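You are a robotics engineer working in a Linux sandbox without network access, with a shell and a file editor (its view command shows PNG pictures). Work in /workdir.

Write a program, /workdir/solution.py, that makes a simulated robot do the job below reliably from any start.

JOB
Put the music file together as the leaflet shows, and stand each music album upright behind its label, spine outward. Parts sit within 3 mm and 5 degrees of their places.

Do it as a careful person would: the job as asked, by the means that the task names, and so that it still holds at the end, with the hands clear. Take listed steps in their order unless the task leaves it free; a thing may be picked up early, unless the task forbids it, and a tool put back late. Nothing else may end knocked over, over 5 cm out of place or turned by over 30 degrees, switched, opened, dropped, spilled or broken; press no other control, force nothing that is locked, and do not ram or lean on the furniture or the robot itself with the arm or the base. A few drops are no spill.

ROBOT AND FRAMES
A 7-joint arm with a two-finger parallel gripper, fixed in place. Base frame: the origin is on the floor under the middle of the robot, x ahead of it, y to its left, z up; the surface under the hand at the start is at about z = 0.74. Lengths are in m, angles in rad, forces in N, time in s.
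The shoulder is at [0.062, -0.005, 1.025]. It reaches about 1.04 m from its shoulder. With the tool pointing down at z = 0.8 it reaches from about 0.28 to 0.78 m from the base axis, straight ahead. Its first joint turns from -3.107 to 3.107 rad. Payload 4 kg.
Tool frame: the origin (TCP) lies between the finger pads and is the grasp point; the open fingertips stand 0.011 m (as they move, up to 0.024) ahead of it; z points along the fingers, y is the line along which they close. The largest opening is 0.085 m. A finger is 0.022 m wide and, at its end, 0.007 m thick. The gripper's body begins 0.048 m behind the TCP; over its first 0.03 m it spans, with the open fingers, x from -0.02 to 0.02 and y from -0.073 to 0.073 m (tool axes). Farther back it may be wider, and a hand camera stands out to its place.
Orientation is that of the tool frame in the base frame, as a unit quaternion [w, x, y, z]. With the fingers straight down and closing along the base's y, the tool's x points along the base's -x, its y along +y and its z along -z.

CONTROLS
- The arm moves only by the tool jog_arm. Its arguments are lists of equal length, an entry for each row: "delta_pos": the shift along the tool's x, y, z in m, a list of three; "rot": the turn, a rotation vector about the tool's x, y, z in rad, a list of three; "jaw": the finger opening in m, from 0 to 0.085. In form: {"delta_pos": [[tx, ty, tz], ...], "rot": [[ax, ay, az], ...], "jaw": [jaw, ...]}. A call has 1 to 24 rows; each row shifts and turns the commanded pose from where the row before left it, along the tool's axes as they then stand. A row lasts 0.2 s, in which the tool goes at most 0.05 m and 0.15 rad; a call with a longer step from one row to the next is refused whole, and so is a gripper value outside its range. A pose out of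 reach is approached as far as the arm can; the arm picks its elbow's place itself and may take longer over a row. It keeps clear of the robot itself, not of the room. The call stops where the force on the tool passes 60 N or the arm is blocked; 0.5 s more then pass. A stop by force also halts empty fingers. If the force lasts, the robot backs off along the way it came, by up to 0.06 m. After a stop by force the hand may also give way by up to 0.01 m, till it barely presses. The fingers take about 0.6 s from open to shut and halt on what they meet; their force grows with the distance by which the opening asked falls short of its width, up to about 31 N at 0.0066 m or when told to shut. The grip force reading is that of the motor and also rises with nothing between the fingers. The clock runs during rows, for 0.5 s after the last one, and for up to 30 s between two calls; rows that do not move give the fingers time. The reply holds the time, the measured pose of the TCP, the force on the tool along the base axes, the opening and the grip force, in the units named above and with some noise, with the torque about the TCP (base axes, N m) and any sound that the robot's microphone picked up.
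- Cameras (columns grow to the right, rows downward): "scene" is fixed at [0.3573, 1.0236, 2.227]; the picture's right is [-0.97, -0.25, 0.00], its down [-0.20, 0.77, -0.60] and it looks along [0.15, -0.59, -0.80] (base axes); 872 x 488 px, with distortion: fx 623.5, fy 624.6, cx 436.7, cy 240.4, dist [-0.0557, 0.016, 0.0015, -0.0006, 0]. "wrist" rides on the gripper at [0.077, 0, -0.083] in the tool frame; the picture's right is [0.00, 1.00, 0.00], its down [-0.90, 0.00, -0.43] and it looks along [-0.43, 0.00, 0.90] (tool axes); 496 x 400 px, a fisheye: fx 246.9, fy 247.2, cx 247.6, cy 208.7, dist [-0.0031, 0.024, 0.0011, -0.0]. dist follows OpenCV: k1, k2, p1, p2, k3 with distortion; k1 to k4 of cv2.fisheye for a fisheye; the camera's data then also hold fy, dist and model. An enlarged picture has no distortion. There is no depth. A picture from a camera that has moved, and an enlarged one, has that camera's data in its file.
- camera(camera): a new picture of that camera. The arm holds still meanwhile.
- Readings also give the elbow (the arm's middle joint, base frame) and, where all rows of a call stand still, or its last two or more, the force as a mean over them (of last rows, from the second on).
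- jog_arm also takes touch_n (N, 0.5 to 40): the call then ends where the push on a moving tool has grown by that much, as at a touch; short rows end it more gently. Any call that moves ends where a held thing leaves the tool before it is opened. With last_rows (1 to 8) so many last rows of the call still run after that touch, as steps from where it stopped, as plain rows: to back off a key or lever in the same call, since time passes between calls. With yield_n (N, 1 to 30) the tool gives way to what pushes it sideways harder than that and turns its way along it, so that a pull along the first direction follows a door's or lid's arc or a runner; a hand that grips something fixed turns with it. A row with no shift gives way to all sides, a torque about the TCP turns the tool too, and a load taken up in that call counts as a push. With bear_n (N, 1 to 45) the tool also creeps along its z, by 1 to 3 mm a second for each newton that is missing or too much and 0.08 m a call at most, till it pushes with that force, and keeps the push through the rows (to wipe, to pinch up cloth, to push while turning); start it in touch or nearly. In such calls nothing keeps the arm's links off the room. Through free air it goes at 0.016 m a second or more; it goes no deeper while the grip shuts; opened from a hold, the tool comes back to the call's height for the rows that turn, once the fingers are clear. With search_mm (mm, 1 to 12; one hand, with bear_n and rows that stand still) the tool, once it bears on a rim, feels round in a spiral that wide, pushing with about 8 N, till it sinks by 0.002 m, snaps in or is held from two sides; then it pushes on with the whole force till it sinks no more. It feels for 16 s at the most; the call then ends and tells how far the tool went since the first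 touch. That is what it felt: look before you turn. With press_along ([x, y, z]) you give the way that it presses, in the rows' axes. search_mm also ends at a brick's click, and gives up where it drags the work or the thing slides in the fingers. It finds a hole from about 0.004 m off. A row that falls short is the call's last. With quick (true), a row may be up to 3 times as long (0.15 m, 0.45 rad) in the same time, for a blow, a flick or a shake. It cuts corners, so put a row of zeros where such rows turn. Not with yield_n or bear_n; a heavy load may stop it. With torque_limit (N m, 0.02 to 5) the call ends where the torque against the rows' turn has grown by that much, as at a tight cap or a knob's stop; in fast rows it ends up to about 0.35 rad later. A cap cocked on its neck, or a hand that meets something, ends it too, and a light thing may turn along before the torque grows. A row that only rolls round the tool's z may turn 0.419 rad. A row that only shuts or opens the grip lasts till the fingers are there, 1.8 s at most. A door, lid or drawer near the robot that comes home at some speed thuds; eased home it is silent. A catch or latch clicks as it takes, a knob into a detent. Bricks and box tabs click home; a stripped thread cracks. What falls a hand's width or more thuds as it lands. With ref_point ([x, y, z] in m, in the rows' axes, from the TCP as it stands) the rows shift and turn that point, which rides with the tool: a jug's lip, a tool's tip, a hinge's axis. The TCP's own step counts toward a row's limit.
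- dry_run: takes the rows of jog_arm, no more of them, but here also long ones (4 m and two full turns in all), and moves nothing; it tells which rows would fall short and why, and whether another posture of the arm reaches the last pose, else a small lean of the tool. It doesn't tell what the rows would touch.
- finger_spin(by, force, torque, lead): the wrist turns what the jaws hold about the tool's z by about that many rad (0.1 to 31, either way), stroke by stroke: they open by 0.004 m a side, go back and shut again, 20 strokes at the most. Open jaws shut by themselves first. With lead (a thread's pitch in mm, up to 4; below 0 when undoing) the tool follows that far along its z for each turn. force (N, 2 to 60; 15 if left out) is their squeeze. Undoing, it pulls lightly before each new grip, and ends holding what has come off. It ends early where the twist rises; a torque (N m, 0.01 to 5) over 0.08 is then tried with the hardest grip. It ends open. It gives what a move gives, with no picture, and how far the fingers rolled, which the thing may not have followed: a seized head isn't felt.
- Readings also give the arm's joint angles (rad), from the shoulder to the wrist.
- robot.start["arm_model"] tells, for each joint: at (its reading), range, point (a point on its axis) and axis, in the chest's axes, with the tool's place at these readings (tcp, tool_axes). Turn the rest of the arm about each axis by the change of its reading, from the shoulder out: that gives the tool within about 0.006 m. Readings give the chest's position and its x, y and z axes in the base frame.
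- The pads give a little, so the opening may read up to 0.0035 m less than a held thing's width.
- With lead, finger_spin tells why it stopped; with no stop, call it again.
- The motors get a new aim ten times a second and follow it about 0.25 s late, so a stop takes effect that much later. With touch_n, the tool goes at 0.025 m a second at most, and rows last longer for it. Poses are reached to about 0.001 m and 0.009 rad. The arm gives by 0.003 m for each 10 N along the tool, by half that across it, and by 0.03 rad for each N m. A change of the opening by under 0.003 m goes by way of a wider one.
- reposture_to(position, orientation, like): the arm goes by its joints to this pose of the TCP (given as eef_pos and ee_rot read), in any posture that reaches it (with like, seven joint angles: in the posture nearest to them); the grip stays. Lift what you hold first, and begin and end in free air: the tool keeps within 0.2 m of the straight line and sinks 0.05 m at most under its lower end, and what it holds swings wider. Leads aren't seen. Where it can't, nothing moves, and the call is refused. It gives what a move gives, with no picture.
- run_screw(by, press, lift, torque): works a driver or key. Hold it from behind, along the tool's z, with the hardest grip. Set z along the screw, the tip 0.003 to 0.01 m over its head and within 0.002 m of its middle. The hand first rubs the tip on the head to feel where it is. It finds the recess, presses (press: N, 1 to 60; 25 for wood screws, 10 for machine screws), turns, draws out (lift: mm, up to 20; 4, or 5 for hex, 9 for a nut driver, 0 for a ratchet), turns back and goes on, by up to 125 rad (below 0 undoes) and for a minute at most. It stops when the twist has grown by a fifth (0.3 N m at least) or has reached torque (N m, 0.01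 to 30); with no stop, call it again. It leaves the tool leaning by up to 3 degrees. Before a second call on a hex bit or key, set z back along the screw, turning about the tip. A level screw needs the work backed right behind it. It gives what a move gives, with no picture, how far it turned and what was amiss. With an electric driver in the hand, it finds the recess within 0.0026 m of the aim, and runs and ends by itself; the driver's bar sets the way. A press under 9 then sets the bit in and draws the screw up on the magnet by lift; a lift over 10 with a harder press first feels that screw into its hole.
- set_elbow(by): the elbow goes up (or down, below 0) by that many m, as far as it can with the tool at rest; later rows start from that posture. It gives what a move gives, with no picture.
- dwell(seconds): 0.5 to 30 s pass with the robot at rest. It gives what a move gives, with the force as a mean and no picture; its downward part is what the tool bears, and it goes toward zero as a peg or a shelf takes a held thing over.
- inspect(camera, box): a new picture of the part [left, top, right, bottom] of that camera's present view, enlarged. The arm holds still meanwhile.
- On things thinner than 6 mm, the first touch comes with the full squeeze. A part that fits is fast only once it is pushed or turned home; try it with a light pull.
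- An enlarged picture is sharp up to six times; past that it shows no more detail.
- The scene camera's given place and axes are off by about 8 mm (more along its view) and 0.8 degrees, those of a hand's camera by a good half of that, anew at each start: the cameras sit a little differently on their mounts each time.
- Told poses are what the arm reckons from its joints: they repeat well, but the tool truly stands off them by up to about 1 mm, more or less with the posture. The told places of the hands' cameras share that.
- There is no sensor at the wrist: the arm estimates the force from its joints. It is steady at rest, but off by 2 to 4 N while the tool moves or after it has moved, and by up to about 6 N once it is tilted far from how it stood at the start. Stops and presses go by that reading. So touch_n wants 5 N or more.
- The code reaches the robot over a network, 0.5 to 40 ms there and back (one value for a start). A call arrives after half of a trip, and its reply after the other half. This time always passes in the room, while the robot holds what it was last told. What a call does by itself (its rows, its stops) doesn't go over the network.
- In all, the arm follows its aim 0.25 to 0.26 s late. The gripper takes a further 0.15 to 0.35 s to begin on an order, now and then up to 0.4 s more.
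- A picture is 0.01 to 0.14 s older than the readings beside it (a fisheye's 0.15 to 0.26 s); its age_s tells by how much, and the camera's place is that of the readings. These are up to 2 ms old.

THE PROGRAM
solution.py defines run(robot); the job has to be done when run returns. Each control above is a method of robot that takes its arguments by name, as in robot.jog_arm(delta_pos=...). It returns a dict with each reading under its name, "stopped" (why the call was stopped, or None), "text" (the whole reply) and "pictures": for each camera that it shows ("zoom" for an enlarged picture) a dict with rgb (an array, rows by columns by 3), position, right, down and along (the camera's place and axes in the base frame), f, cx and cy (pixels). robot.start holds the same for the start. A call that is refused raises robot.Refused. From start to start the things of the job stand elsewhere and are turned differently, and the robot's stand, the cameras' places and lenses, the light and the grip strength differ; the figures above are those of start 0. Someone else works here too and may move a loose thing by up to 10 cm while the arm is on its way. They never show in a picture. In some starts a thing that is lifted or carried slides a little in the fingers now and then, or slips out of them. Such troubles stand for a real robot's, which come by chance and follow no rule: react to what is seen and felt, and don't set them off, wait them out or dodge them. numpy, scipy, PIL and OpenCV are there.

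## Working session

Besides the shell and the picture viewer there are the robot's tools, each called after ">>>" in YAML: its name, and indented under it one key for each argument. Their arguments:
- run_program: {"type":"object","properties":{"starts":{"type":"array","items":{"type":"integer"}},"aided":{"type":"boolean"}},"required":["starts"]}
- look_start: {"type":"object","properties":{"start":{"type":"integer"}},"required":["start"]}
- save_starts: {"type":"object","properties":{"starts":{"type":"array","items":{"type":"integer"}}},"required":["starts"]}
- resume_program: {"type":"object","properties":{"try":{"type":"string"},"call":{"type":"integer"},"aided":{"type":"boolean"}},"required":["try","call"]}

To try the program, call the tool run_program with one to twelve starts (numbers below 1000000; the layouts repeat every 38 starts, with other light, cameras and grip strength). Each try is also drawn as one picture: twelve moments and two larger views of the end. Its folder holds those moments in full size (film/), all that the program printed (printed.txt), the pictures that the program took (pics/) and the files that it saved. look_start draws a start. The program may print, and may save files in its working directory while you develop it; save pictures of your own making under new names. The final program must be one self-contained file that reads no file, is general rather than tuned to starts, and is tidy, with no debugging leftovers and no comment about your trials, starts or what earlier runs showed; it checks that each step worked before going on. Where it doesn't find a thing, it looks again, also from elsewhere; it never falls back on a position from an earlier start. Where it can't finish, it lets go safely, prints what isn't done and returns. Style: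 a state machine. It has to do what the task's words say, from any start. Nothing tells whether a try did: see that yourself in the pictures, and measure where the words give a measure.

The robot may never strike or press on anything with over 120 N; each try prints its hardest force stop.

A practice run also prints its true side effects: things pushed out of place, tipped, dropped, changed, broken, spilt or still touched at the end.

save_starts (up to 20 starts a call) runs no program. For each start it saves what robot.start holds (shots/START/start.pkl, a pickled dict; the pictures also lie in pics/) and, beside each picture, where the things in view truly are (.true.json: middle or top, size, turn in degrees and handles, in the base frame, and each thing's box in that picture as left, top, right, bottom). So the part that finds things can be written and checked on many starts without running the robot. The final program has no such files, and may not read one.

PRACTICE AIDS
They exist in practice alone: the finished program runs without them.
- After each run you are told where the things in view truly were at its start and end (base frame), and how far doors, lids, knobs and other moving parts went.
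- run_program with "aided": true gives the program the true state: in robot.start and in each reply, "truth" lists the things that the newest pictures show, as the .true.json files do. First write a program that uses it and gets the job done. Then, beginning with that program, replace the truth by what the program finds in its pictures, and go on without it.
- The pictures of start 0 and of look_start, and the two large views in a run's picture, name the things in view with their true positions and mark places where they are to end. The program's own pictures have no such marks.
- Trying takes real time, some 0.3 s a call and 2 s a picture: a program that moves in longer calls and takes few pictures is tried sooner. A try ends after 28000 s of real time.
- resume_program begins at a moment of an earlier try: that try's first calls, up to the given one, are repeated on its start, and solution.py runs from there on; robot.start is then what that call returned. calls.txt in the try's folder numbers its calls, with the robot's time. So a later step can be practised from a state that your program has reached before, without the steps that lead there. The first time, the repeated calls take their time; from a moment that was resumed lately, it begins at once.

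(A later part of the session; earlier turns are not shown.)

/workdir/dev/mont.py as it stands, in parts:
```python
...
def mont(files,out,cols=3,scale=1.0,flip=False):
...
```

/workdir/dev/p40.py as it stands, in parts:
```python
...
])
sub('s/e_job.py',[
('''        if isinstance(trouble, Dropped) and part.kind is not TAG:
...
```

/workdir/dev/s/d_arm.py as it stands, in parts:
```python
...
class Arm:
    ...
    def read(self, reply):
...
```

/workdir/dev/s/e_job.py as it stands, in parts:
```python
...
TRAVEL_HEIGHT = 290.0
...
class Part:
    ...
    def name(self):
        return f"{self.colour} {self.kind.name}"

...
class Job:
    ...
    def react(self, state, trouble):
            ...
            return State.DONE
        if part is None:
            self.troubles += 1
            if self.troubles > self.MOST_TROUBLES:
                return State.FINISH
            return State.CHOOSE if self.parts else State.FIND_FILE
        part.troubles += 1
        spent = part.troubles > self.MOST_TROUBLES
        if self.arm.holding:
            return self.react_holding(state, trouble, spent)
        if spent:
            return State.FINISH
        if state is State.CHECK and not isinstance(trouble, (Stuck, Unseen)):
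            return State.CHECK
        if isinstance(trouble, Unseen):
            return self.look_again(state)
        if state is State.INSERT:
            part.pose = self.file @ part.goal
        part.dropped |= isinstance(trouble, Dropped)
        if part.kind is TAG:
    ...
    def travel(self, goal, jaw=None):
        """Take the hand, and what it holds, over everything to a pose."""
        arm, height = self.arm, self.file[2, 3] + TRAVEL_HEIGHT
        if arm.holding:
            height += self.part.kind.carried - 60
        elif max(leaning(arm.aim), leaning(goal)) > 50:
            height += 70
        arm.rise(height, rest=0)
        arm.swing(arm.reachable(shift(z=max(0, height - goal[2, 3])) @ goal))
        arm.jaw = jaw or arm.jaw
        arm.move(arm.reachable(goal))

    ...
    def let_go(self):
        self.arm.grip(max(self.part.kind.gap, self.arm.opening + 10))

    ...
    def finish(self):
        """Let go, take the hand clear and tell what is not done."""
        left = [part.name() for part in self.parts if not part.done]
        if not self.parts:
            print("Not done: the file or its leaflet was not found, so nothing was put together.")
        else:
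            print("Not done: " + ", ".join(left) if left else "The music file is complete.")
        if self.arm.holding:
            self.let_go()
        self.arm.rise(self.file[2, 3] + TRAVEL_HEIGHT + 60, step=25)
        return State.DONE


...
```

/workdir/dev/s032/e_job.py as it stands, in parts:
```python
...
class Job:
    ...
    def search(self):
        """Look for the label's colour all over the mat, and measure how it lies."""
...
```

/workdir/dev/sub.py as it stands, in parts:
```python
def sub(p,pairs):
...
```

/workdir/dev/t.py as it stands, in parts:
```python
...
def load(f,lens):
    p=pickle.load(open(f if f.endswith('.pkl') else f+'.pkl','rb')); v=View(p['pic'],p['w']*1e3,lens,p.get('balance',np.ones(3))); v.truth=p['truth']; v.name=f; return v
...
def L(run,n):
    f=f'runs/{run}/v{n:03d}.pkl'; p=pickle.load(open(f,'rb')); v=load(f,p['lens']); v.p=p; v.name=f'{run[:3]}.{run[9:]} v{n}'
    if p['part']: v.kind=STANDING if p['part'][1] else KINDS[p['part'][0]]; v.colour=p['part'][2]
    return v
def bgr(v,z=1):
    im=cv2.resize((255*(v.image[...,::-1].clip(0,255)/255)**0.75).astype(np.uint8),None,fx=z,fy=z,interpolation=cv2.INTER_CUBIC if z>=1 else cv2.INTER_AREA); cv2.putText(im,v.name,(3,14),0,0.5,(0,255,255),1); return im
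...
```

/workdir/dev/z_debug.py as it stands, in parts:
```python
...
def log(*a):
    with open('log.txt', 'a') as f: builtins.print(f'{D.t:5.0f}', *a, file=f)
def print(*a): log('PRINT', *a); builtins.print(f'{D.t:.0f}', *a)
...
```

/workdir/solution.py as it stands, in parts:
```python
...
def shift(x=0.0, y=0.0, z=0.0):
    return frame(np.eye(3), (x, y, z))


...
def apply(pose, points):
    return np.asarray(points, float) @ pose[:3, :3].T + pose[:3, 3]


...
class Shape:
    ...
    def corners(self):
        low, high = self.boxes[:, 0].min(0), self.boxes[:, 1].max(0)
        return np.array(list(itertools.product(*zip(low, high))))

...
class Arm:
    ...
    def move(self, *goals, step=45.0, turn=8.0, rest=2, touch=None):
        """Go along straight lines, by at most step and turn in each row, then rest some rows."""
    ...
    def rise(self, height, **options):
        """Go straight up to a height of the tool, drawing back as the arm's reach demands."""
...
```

```bash
cd /workdir; cat dev/s/a_geometry.py; sed -n 330,526p dev/s/c_vision.py; cat dev/lint.py
```

```text
"""Put the music file together and stand each album upright behind its label.

Lengths are in mm and angles in degrees, except at the calls to the robot. Poses are 4 x 4
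matrices. The hand camera finds everything by fitting edge models to its pictures.
"""
import contextlib
import copy
import enum
import itertools
from dataclasses import dataclass

import cv2
import numpy as np
from scipy.ndimage import map_coordinates, maximum_filter1d, uniform_filter
from scipy.optimize import differential_evolution, least_squares
from scipy.spatial.transform import Rotation

inv = np.linalg.inv
norm = np.linalg.norm


# ---------------------------------------------------------------- poses

def frame(axes, origin):
    pose = np.eye(4)
    pose[:3, :3], pose[:3, 3] = axes, origin
    return pose


def shift(x=0.0, y=0.0, z=0.0):
    return frame(np.eye(3), (x, y, z))


def twist(values):
    """The pose given by three shifts and a rotation vector."""
    return frame(cv2.Rodrigues(np.radians(np.array(values[3:6], float)))[0], values[:3])


def untwist(pose):
    return np.r_[pose[:3, 3], Rotation.from_matrix(pose[:3, :3]).as_rotvec(degrees=True)]


def roll(angle):
    return twist((0, 0, 0, angle, 0, 0))


def pitch(angle):
    return twist((0, 0, 0, 0, angle, 0))


def yaw(angle):
    return twist((0, 0, 0, 0, 0, angle))


def heading(pose):
    return np.degrees(np.arctan2(pose[1, 0], pose[0, 0]))


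def leaning(tool):
    """How far the fingers are from pointing straight down."""
    return np.degrees(np.arctan2(norm(tool[:2, 2]), -tool[2, 2]))


def apply(pose, points):
    return np.asarray(points, float) @ pose[:3, :3].T + pose[:3, 3]


def distance(a, b):
    return norm(a[:3, 3] - b[:3, 3])


def unlike(a, b):
    """Whether two poses differ by more than about a finger's length, or a slight turn."""
    return norm(untwist(inv(a) @ b) / np.repeat((45, 14), 3)) > 1


def pointing(lean=0.0):
    """Fingers down with the camera on the far side, leaning so that they point ahead."""
    return pitch(-lean) @ np.diag([1.0, -1.0, -1.0, 1.0])


    return places[index], score[index]


def fit_outline(shape, views, colour, near):
    """The pose of a box's middle, any way up, that fits its patch of colour in each view.

    Also gives the typical miss in mm.
    """
    angles = np.radians(np.arange(0, 360, 15))
    ways = np.array([np.cos(angles), np.sin(angles)])
    corners = shape.corners() - shape.corners().mean(0)
    patches = []
    for view in views:
        mask = np.uint8(likeness(view.image, colour) > 0.3)
        contours, _ = cv2.findContours(mask, cv2.RETR_EXTERNAL, cv2.CHAIN_APPROX_SIMPLE)
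        if not contours:
            return shift(*near), np.inf
        extents = (max(contours, key=cv2.contourArea)[:, 0] @ ways).max(0)
        patches.append((view, extents, view.focal[0] / norm(view.camera()[:3, 3] - near)))

    def misses(values):
        points, blur = apply(twist(values), corners), values[6]
        return np.concatenate([((view.project(points) @ ways).max(0) - extents) / scale + blur
                               for view, extents, scale in patches] + [[3 * blur]])

    def solve(values, loss):
        return least_squares(misses, values, loss=loss, f_scale=0.4, max_nfev=25)

    starts = [np.r_[untwist(shift(*near) @ yaw(turn) @ roll(tilt) @ pitch(spin)), 0]
              for turn in range(0, 360, 60) for tilt, spin in ((25, 0), (70, 0), (35, 90))]
    best = min((solve(start, "soft_l1") for start in starts), key=lambda found: found.cost)
    best = solve(best.x, "cauchy")
    return twist(best.x), np.quantile(abs(best.fun), 0.7)


def right_way_up(middle, view):
    """A label's pose from that of its middle: -y toward the view, the lettering running down z."""
    if apply(inv(middle), view.camera()[:3, 3])[1] > 0:
        middle = middle @ yaw(180)
    xs, zs = np.mgrid[-9:9:0.2, -29:29:0.2]
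    face = view.sample(view.project(apply(middle, np.dstack([xs, np.full(xs.shape, -1.5), zs]))))
    ink = norm(face - np.median(face, (0, 1)), axis=2)
    _, _, stats, centres = cv2.connectedComponentsWithStats(np.uint8(ink > np.quantile(ink, 0.95) / 2))
    left, _, width, _, area = stats[1:].T
    heavy_side = area @ (centres[1:, 0] - left - (width - 1) / 2)    # capitals begin with their stems
    head = middle[2, 2] if abs(middle[2, 2]) > 0.85 else heavy_side
    return middle @ pitch(0 if head > 0 else 180) @ shift(z=-LABEL.size[2] / 2)


class Stain:
    """Where an enlarged view shows a colour for which none of the known solids accounts."""

    def __init__(self, view, colour, solids, alike):
        def depth(solids, spread):
            coarse = cv2.erode(np.float32(view.reach(view.rays(4), solids)), np.ones((spread, spread)))
            return cv2.resize(coarse, None, fx=4, fy=4, interpolation=cv2.INTER_NEAREST)[:rows, :columns]

        rows, columns = view.image.shape[:2]
        shown = 2 * likeness(view.image, colour) - 1
        self.view, self.depth = view, depth(solids, 3)
        self.gain = np.where(np.isfinite(depth(alike, 3)), np.minimum(shown, 0), shown)
        self.gain = cv2.GaussianBlur(self.gain, (0, 0), 1.5)

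    def at(self, points):
        """From -1 to 1, how much the view speaks for the colour being at these points."""
        pixels = self.view.project(points)
        inside = self.view.contains(pixels)
        column, row = np.moveaxis(np.where(inside[..., None], pixels + 0.5, 0).astype(int), -1, 0)
        camera = self.view.camera()
        depth = (points - camera[:3, 3]) @ camera[:3, 2]
        return self.gain[row, column] * (inside & (depth < self.depth[row, column] + 8))

    def cover(self, points, areas):
        """The solid angle in which surface points cover the colour, less that in which they miss it."""
        rays = points - self.view.camera()[:3, 3]
        angles = np.maximum(-(rays * areas).sum(-1), 0) / np.maximum(norm(rays, axis=-1), 150) ** 3
        return (angles * self.at(points)).sum(-1)


def evolve(shape, stains, starts, floor, count, rounds):
    """Breed poses of a flat part's middle until one covers the stains. Also gives how much."""
    points, areas = shape.skin(count)
    points -= shape.size * (0, 0, 0.5)

    def axes(turns):
        return Rotation.from_rotvec(turns, degrees=True).as_matrix() @ starts[0][:3, :3]

    def cost(values):
        turned = np.swapaxes(axes(values[3:].T), 1, 2)
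        placed = points @ turned + values[:3].T[:, None]
        lowest = placed[..., 2].min(1) - floor
        adrift = abs(lowest - np.clip(lowest, 0, 165))
        return 0.005 * adrift - sum(stain.cover(placed, areas @ turned) for stain in stains)

    first = [np.r_[start[:3, 3], untwist(start @ inv(starts[0]))[3:]] for start in starts]
    best = differential_evolution(cost, [(-2000, 2000)] * 3 + [(-200, 200)] * 3, init=first, maxiter=rounds,
                                  strategy="randtobest1bin", mutation=(0.4, 0.9), recombination=0.9,
                                  tol=0, seed=0, polish=False, updating="deferred", vectorized=True)
    return frame(axes(best.x[3:]), best.x[:3]), -best.fun


def scatter(pose, sigmas, count):
    """The pose, and others strewn round it."""
    return [pose] + [pose @ twist(step) for step in np.random.default_rng(0).normal(0, sigmas, (count, 6))]


def fit_stains(shape, stains, middle, floor, before):
    """Refine the pose of a flat part's middle. Of the ways round that fit, take the nearest to before."""
    def merit(found):
        return found[1] * (1 - 0.0005 * norm(untwist(inv(before) @ found[0])[3:]))

    ways = [middle @ yaw(turn) @ pitch(spin) for turn in (0, 180) for spin in (0, 90, 180, 270)]
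    middle, _ = max((evolve(shape, stains, scatter(way, (12, 12, 12, 8, 8, 8), 30), floor, 500, 40)
                     for way in ways), key=merit)
    return evolve(shape, stains, scatter(middle, (3, 3, 3, 2, 2, 2), 24), floor, 3000, 40)


def head_first(middle, stains):
    """The pose of a flat-lying album's middle, turned so that its title is near its head."""
    def ink(pose):
        side = np.sign(pose[2, 1]) * ALBUM_STANDING.size[1] / 2
        title = apply(pose, [(x, side, z) for x in range(-30, 31, 2) for z in range(56, 80, 2)])
        shown = np.concatenate([stain.at(title) for stain in stains])
        return np.mean(1 - shown[shown != 0]) if shown.any() else 0.3

    return max((middle, middle @ roll(180)), key=ink)


def fit_frame(shape, views, middle, solids):
    """The pose of a flat part, given roughly that of its middle, and the share of its edges that show."""
    framed, foot = shape.framed(), shift(z=-shape.size[2] / 2)
    return max((fit(framed, guess @ foot, views, [3] * 6, (3, 2, 1.2), solids)
                for guess in scatter(middle, (3, 3, 3, 3, 2, 2), 15)), key=lambda found: found[1])


def fit_on_edge(shape, views, colour, around, solids):
    """The pose of a plate that stands on edge and leans, and the share of its edges that show."""
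    scans = (Scan(shape, around @ shift(z=dz), views, (90, 170), np.arange(-12, 13, 1.5), 1, colour, solids)
             for dz in range(-12, 36, 4))
    pose, _ = max((scan.best() for scan in scans), key=lambda found: found[1])
    pose, _ = fit(shape, pose, views, (3, 3, 3, 0, 3, 2), (2, 1.5, 1), solids)
    framed, top = shape.framed(), shift(z=shape.size[2])
    guesses = [pose @ shift(x) @ top @ roll(lean) @ inv(top)
               for x in range(-20, 21, 4) for lean in range(-28, 29, 4)]
    return max((fit(framed, guess, views, (3, 3, 3, 2, 2, 1), (2, 1.2), solids) for guess in guesses),
               key=lambda found: found[1])


def read_order(view, beyond):
    """The albums' colours from left to right in the leaflet's largest drawing, or None."""
    rows, columns = np.indices(view.image.shape[:2])
    camera, rays = inv(beyond) @ view.camera(), view.rays() @ beyond[:3, :3]
    ahead = camera[0, 3] + rays[..., 0] * camera[2, 3] / np.maximum(-rays[..., 2], 1e-3) > 0
    masks = {colour: np.float32((likeness(view.image, colour) > 0.5) & ahead) for colour in ALBUM_COLOURS}
    window = int(view.focal[0] * 0.15)
    paper = np.float32(view.image.min(2) > 0.7 * view.image.max(2))
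    amount = np.min([cv2.blur(mask, (window, window)) for mask in masks.values()], 0)
    amount *= cv2.blur(paper, (2 * window, 2 * window)) > 0.5
    if amount.max() < 0.01:
        return None
    row, column = np.unravel_index(cv2.blur(amount, (window // 2, window // 2)).argmax(), rows.shape)
    near = np.hypot(rows - row, columns - column) < 0.75 * window
    middles = {}
    for colour, mask in masks.items():
        count, _, stats, centres = cv2.connectedComponentsWithStats(np.uint8(mask * near))
        if count < 2:
            return None
        middles[colour] = centres[1 + stats[1:, cv2.CC_STAT_AREA].argmax(), 0]
    gaps = np.diff(sorted(middles.values()))
    return sorted(middles, key=middles.get) if gaps.min() > 0.4 * np.median(gaps) else None


class Eye:
    """Takes the hand camera's pictures."""

    def __init__(self, robot, arm):
        self.robot, self.arm = robot, arm
        self.lens, self.balance = np.zeros(7), np.ones(3)
        self.first = self.view(robot.start["pictures"]["wrist"])

    def view(self, picture):
        return View(picture, self.arm.opening, self.lens, self.balance)

    def wide(self):
        return self.view(self.robot.camera(camera="wrist")["pictures"]["wrist"])

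    def close(self, points):
        """An enlarged picture of the part of the view that holds these points."""
        pixels = self.first.project(apply(self.first.tool @ inv(self.arm.aim), points))
        size = np.array(self.first.image.shape[1::-1])
        low, high = np.clip(pixels.min(0) - 12, 0, size), np.clip(pixels.max(0) + 12, 0, size)
        half = np.clip((high - low).max(), 100, 300) / 2
        middle = np.clip((low + high) / 2, half, size - half)
        box = [int(value) for value in np.r_[middle - half, middle + half]]
        return self.view(self.robot.inspect(camera="wrist", box=box)["pictures"]["zoom"])


import ast,re,builtins
s=open('/workdir/solution.py').read(); t=ast.parse(s)
defs=set()
for n in ast.walk(t):
    if isinstance(n,(ast.FunctionDef,ast.ClassDef)): defs.add(n.name)
    elif isinstance(n,ast.Name) and isinstance(n.ctx,ast.Store): defs.add(n.id)
    elif isinstance(n,ast.arg): defs.add(n.arg)
    elif isinstance(n,ast.alias): defs.add((n.asname or n.name).split('.')[0])
    elif isinstance(n,ast.ExceptHandler) and n.name: defs.add(n.name)
print('undefined',{n.id for n in ast.walk(t) if isinstance(n,ast.Name) and n.id not in defs and not hasattr(builtins,n.id)})
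print('once',[d for d in defs if len(re.findall(r'\b'+d+r'\b',s))==1 and d.upper() not in s])
for f in ast.walk(t):
    if isinstance(f,ast.FunctionDef):
        st={n.id for n in ast.walk(f) if isinstance(n,ast.Name) and isinstance(n.ctx,ast.Store)}; ld={n.id for n in ast.walk(f) if isinstance(n,ast.Name) and isinstance(n.ctx,ast.Load)}
        if st-ld-{'_'}: print('unused',f.name,st-ld-{'_'})
attrs={n.attr for n in ast.walk(t) if isinstance(n,ast.Attribute) and isinstance(n.value,ast.Name) and n.value.id in('self','arm','part') and isinstance(n.ctx,ast.Load)}
sto={n.attr for n in ast.walk(t) if isinstance(n,ast.Attribute) and isinstance(n.ctx,ast.Store)}
print('attrs',attrs-sto-defs)
print('long',[i+1 for i,l in enumerate(s.split('\n')) if len(l)>110])
```

```bash
cd /workdir; ls shots | head -5; ls shots/0 shots/0/pics 2>/dev/null; python3 - <<'EOF'
import json,glob
f=sorted(glob.glob('/workdir/shots/*/pics/*scene*.true.json'))[0]
d=json.load(open(f)); print(f); 
for t in (d if isinstance(d,list) else d.get('things',d)): print(json.dumps(t)[:330])
EOF
python3 - <<'EOF'
exec(open('/workdir/dev/t.py').read())
v=L('041_start112',11); cv2.imwrite('pics/a.png',bgr(v,2))
EOF
```

```text
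0
1
10
105
107
shots/0:
pics
start.pkl

shots/0/pics:
000_scene.json
000_scene.png
000_scene.true.json
000_wrist.json
000_wrist.png
000_wrist.true.json
/workdir/shots/0/pics/000_scene.true.json
{"name": "mirror panel", "centre": [0.635, 0.338, 0.833], "size": [0.155, 0.004, 0.16], "yaw": 0.0, "tilt": 1, "foot_top_z": [0.753, 0.913], "box": [376, 332, 439, 378]}
{"name": "file divider", "centre": [0.635, 0.299, 0.815], "size": [0.004, 0.157, 0.125], "yaw": -90.0, "tilt": 1, "foot_top_z": [0.753, 0.878], "box": [381, 325, 443, 364]}
{"name": "file divider", "centre": [0.635, 0.259, 0.815], "size": [0.004, 0.157, 0.125], "yaw": -90.0, "tilt": 1, "foot_top_z": [0.753, 0.878], "box": [386, 311, 447, 351]}
{"name": "file divider", "centre": [0.635, 0.219, 0.815], "size": [0.004, 0.157, 0.125], "yaw": -90.0, "tilt": 1, "foot_top_z": [0.753, 0.878], "box": [391, 298, 451, 338]}
{"name": "file divider", "centre": [0.635, 0.179, 0.815], "size": [0.004, 0.157, 0.125], "yaw": -90.0, "tilt": 1, "foot_top_z": [0.753, 0.878], "box": [395, 285, 454, 325]}
{"name": "file label", "centre": [0.47, 0.212, 0.784], "size": [0.024, 0.003, 0.062], "yaw": -90.0, "tilt": 0, "foot_top_z": [0.753, 0.815], "box": [481, 326, 486, 346]}
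{"name": "music album", "centre": [0.605, -0.265, 0.827], "size": [0.014, 0.148, 0.21], "yaw": -90.0, "tilt": 90, "foot_top_z": [0.753, 0.901], "box": [438, 161, 509, 209]}
{"name": "file label", "centre": [0.47, 0.356, 0.784], "size": [0.024, 0.003, 0.062], "yaw": -90.0, "tilt": 0, "foot_top_z": [0.753, 0.815], "box": [469, 375, 473, 396]}
{"name": "music album", "centre": [0.605, -0.357, 0.827], "size": [0.014, 0.148, 0.21], "yaw": -90.0, "tilt": 90, "foot_top_z": [0.753, 0.901], "box": [446, 140, 513, 188]}
{"name": "file label", "centre": [0.47, 0.164, 0.784], "size": [0.024, 0.003, 0.062], "yaw": -90.0, "tilt": 0, "foot_top_z": [0.753, 0.815], "box": [485, 311, 489, 330]}
{"name": "music album", "centre": [0.605, -0.219, 0.827], "size": [0.014, 0.148, 0.21], "yaw": -90.0, "tilt": 90, "foot_top_z": [0.753, 0.901], "box": [435, 171, 506, 220]}
{"name": "file label", "centre": [0.47, 0.308, 0.784], "size": [0.024, 0.003, 0.062], "yaw": -90.0, "tilt": 0, "foot_top_z": [0.753, 0.815], "box": [474, 359, 477, 378]}
{"name": "music album", "centre": [0.605, -0.311, 0.827], "size": [0.014, 0.148, 0.21], "yaw": -90.0, "tilt": 90, "foot_top_z": [0.753, 0.901], "box": [443, 150, 512, 198]}
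{"name": "file label", "centre": [0.47, 0.26, 0.784], "size": [0.024, 0.003, 0.062], "yaw": -90.0, "tilt": 0, "foot_top_z": [0.753, 0.815], "box": [477, 342, 481, 361]}
{"name": "music album", "centre": [0.605, -0.173, 0.827], "size": [0.014, 0.148, 0.21], "yaw": -90.0, "tilt": 90, "foot_top_z": [0.753, 0.901], "box": [431, 182, 503, 232]}
{"name": "music file", "centre": [0.624, 0.0, 0.818], "size": [0.166, 0.18, 0.142], "yaw": -90.0, "tilt": 0, "foot_top_z": [0.747, 0.888], "box": [405, 210, 483, 297]}
```

View /workdir/pics/a.png

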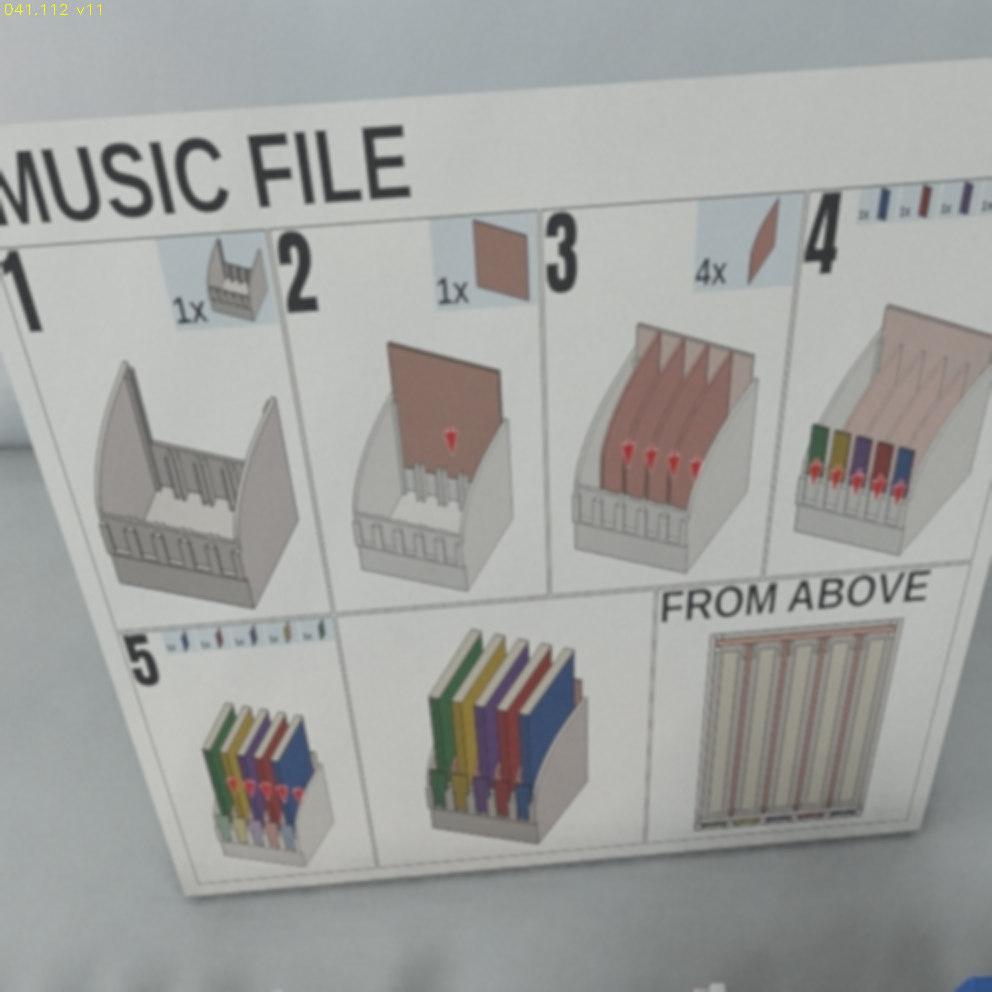

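```bash
cd /workdir; python3 - <<'EOF'
exec(open('/workdir/dev/t.py').read())
import re
ims=[]
for run in ('041_start114','041_start115'):
    l=next(l for l in open(f'runs/{run}/log.txt') if 'verify copper' in l); n=int(re.search(r' v(\d+)',l).group(1))
    ims+=[bgr(L(run,k),1) for k in (n-1,n,n+5)]
mont(ims,'pics/a.png',3)
EOF
```

```text
(no output)
```

View /workdir/pics/a.png

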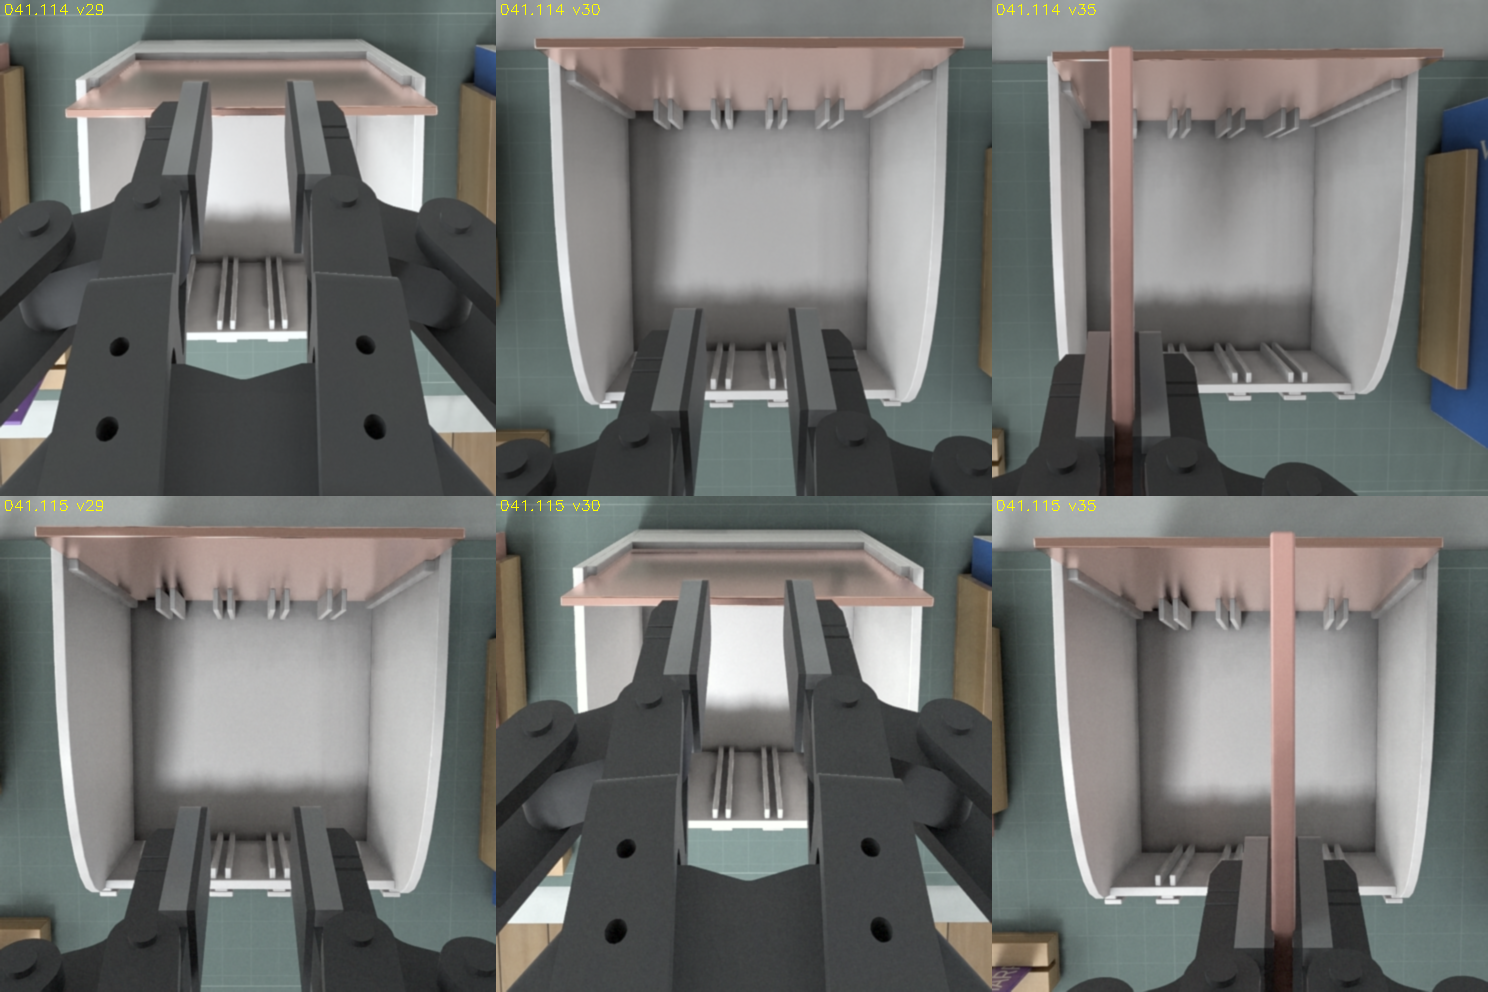

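```bash
cd /workdir/dev; cp -r s s041; python3 - <<'EOF'
from sub import sub
sub('s/e_job.py',[
('''        """Let go, take the hand clear and tell what is not done."""
        left = [part.name() for part in self.parts if not part.done]
''','''        """Tell what is not done, set down what is still held and take the hand clear."""
        arm, left = self.arm, [part.name() for part in self.parts if not part.done]
'''),
('''        if self.arm.holding:
            self.let_go()
        self.arm.rise(self.file[2, 3] + TRAVEL_HEIGHT + 60, step=25)
''','''        if arm.holding:
            lowest = apply(arm.aim @ self.held, self.part.kind.shape.corners())[:, 2].min()
            with contextlib.suppress(Trouble):
                arm.move(shift(z=self.file[2, 3] - lowest) @ arm.aim, step=10, touch=8)
            self.let_go()
        arm.rise(self.file[2, 3] + TRAVEL_HEIGHT + 60, step=25)
'''),
])
EOF
cd /workdir; dev/build.sh final; python3 dev/lint.py; grep -n -i -E "truth|debug|pickle|open\(|trial|start [0-9]" solution.py
```

```text
2063 solution.py
undefined set()
once []
attrs set()
long []
```

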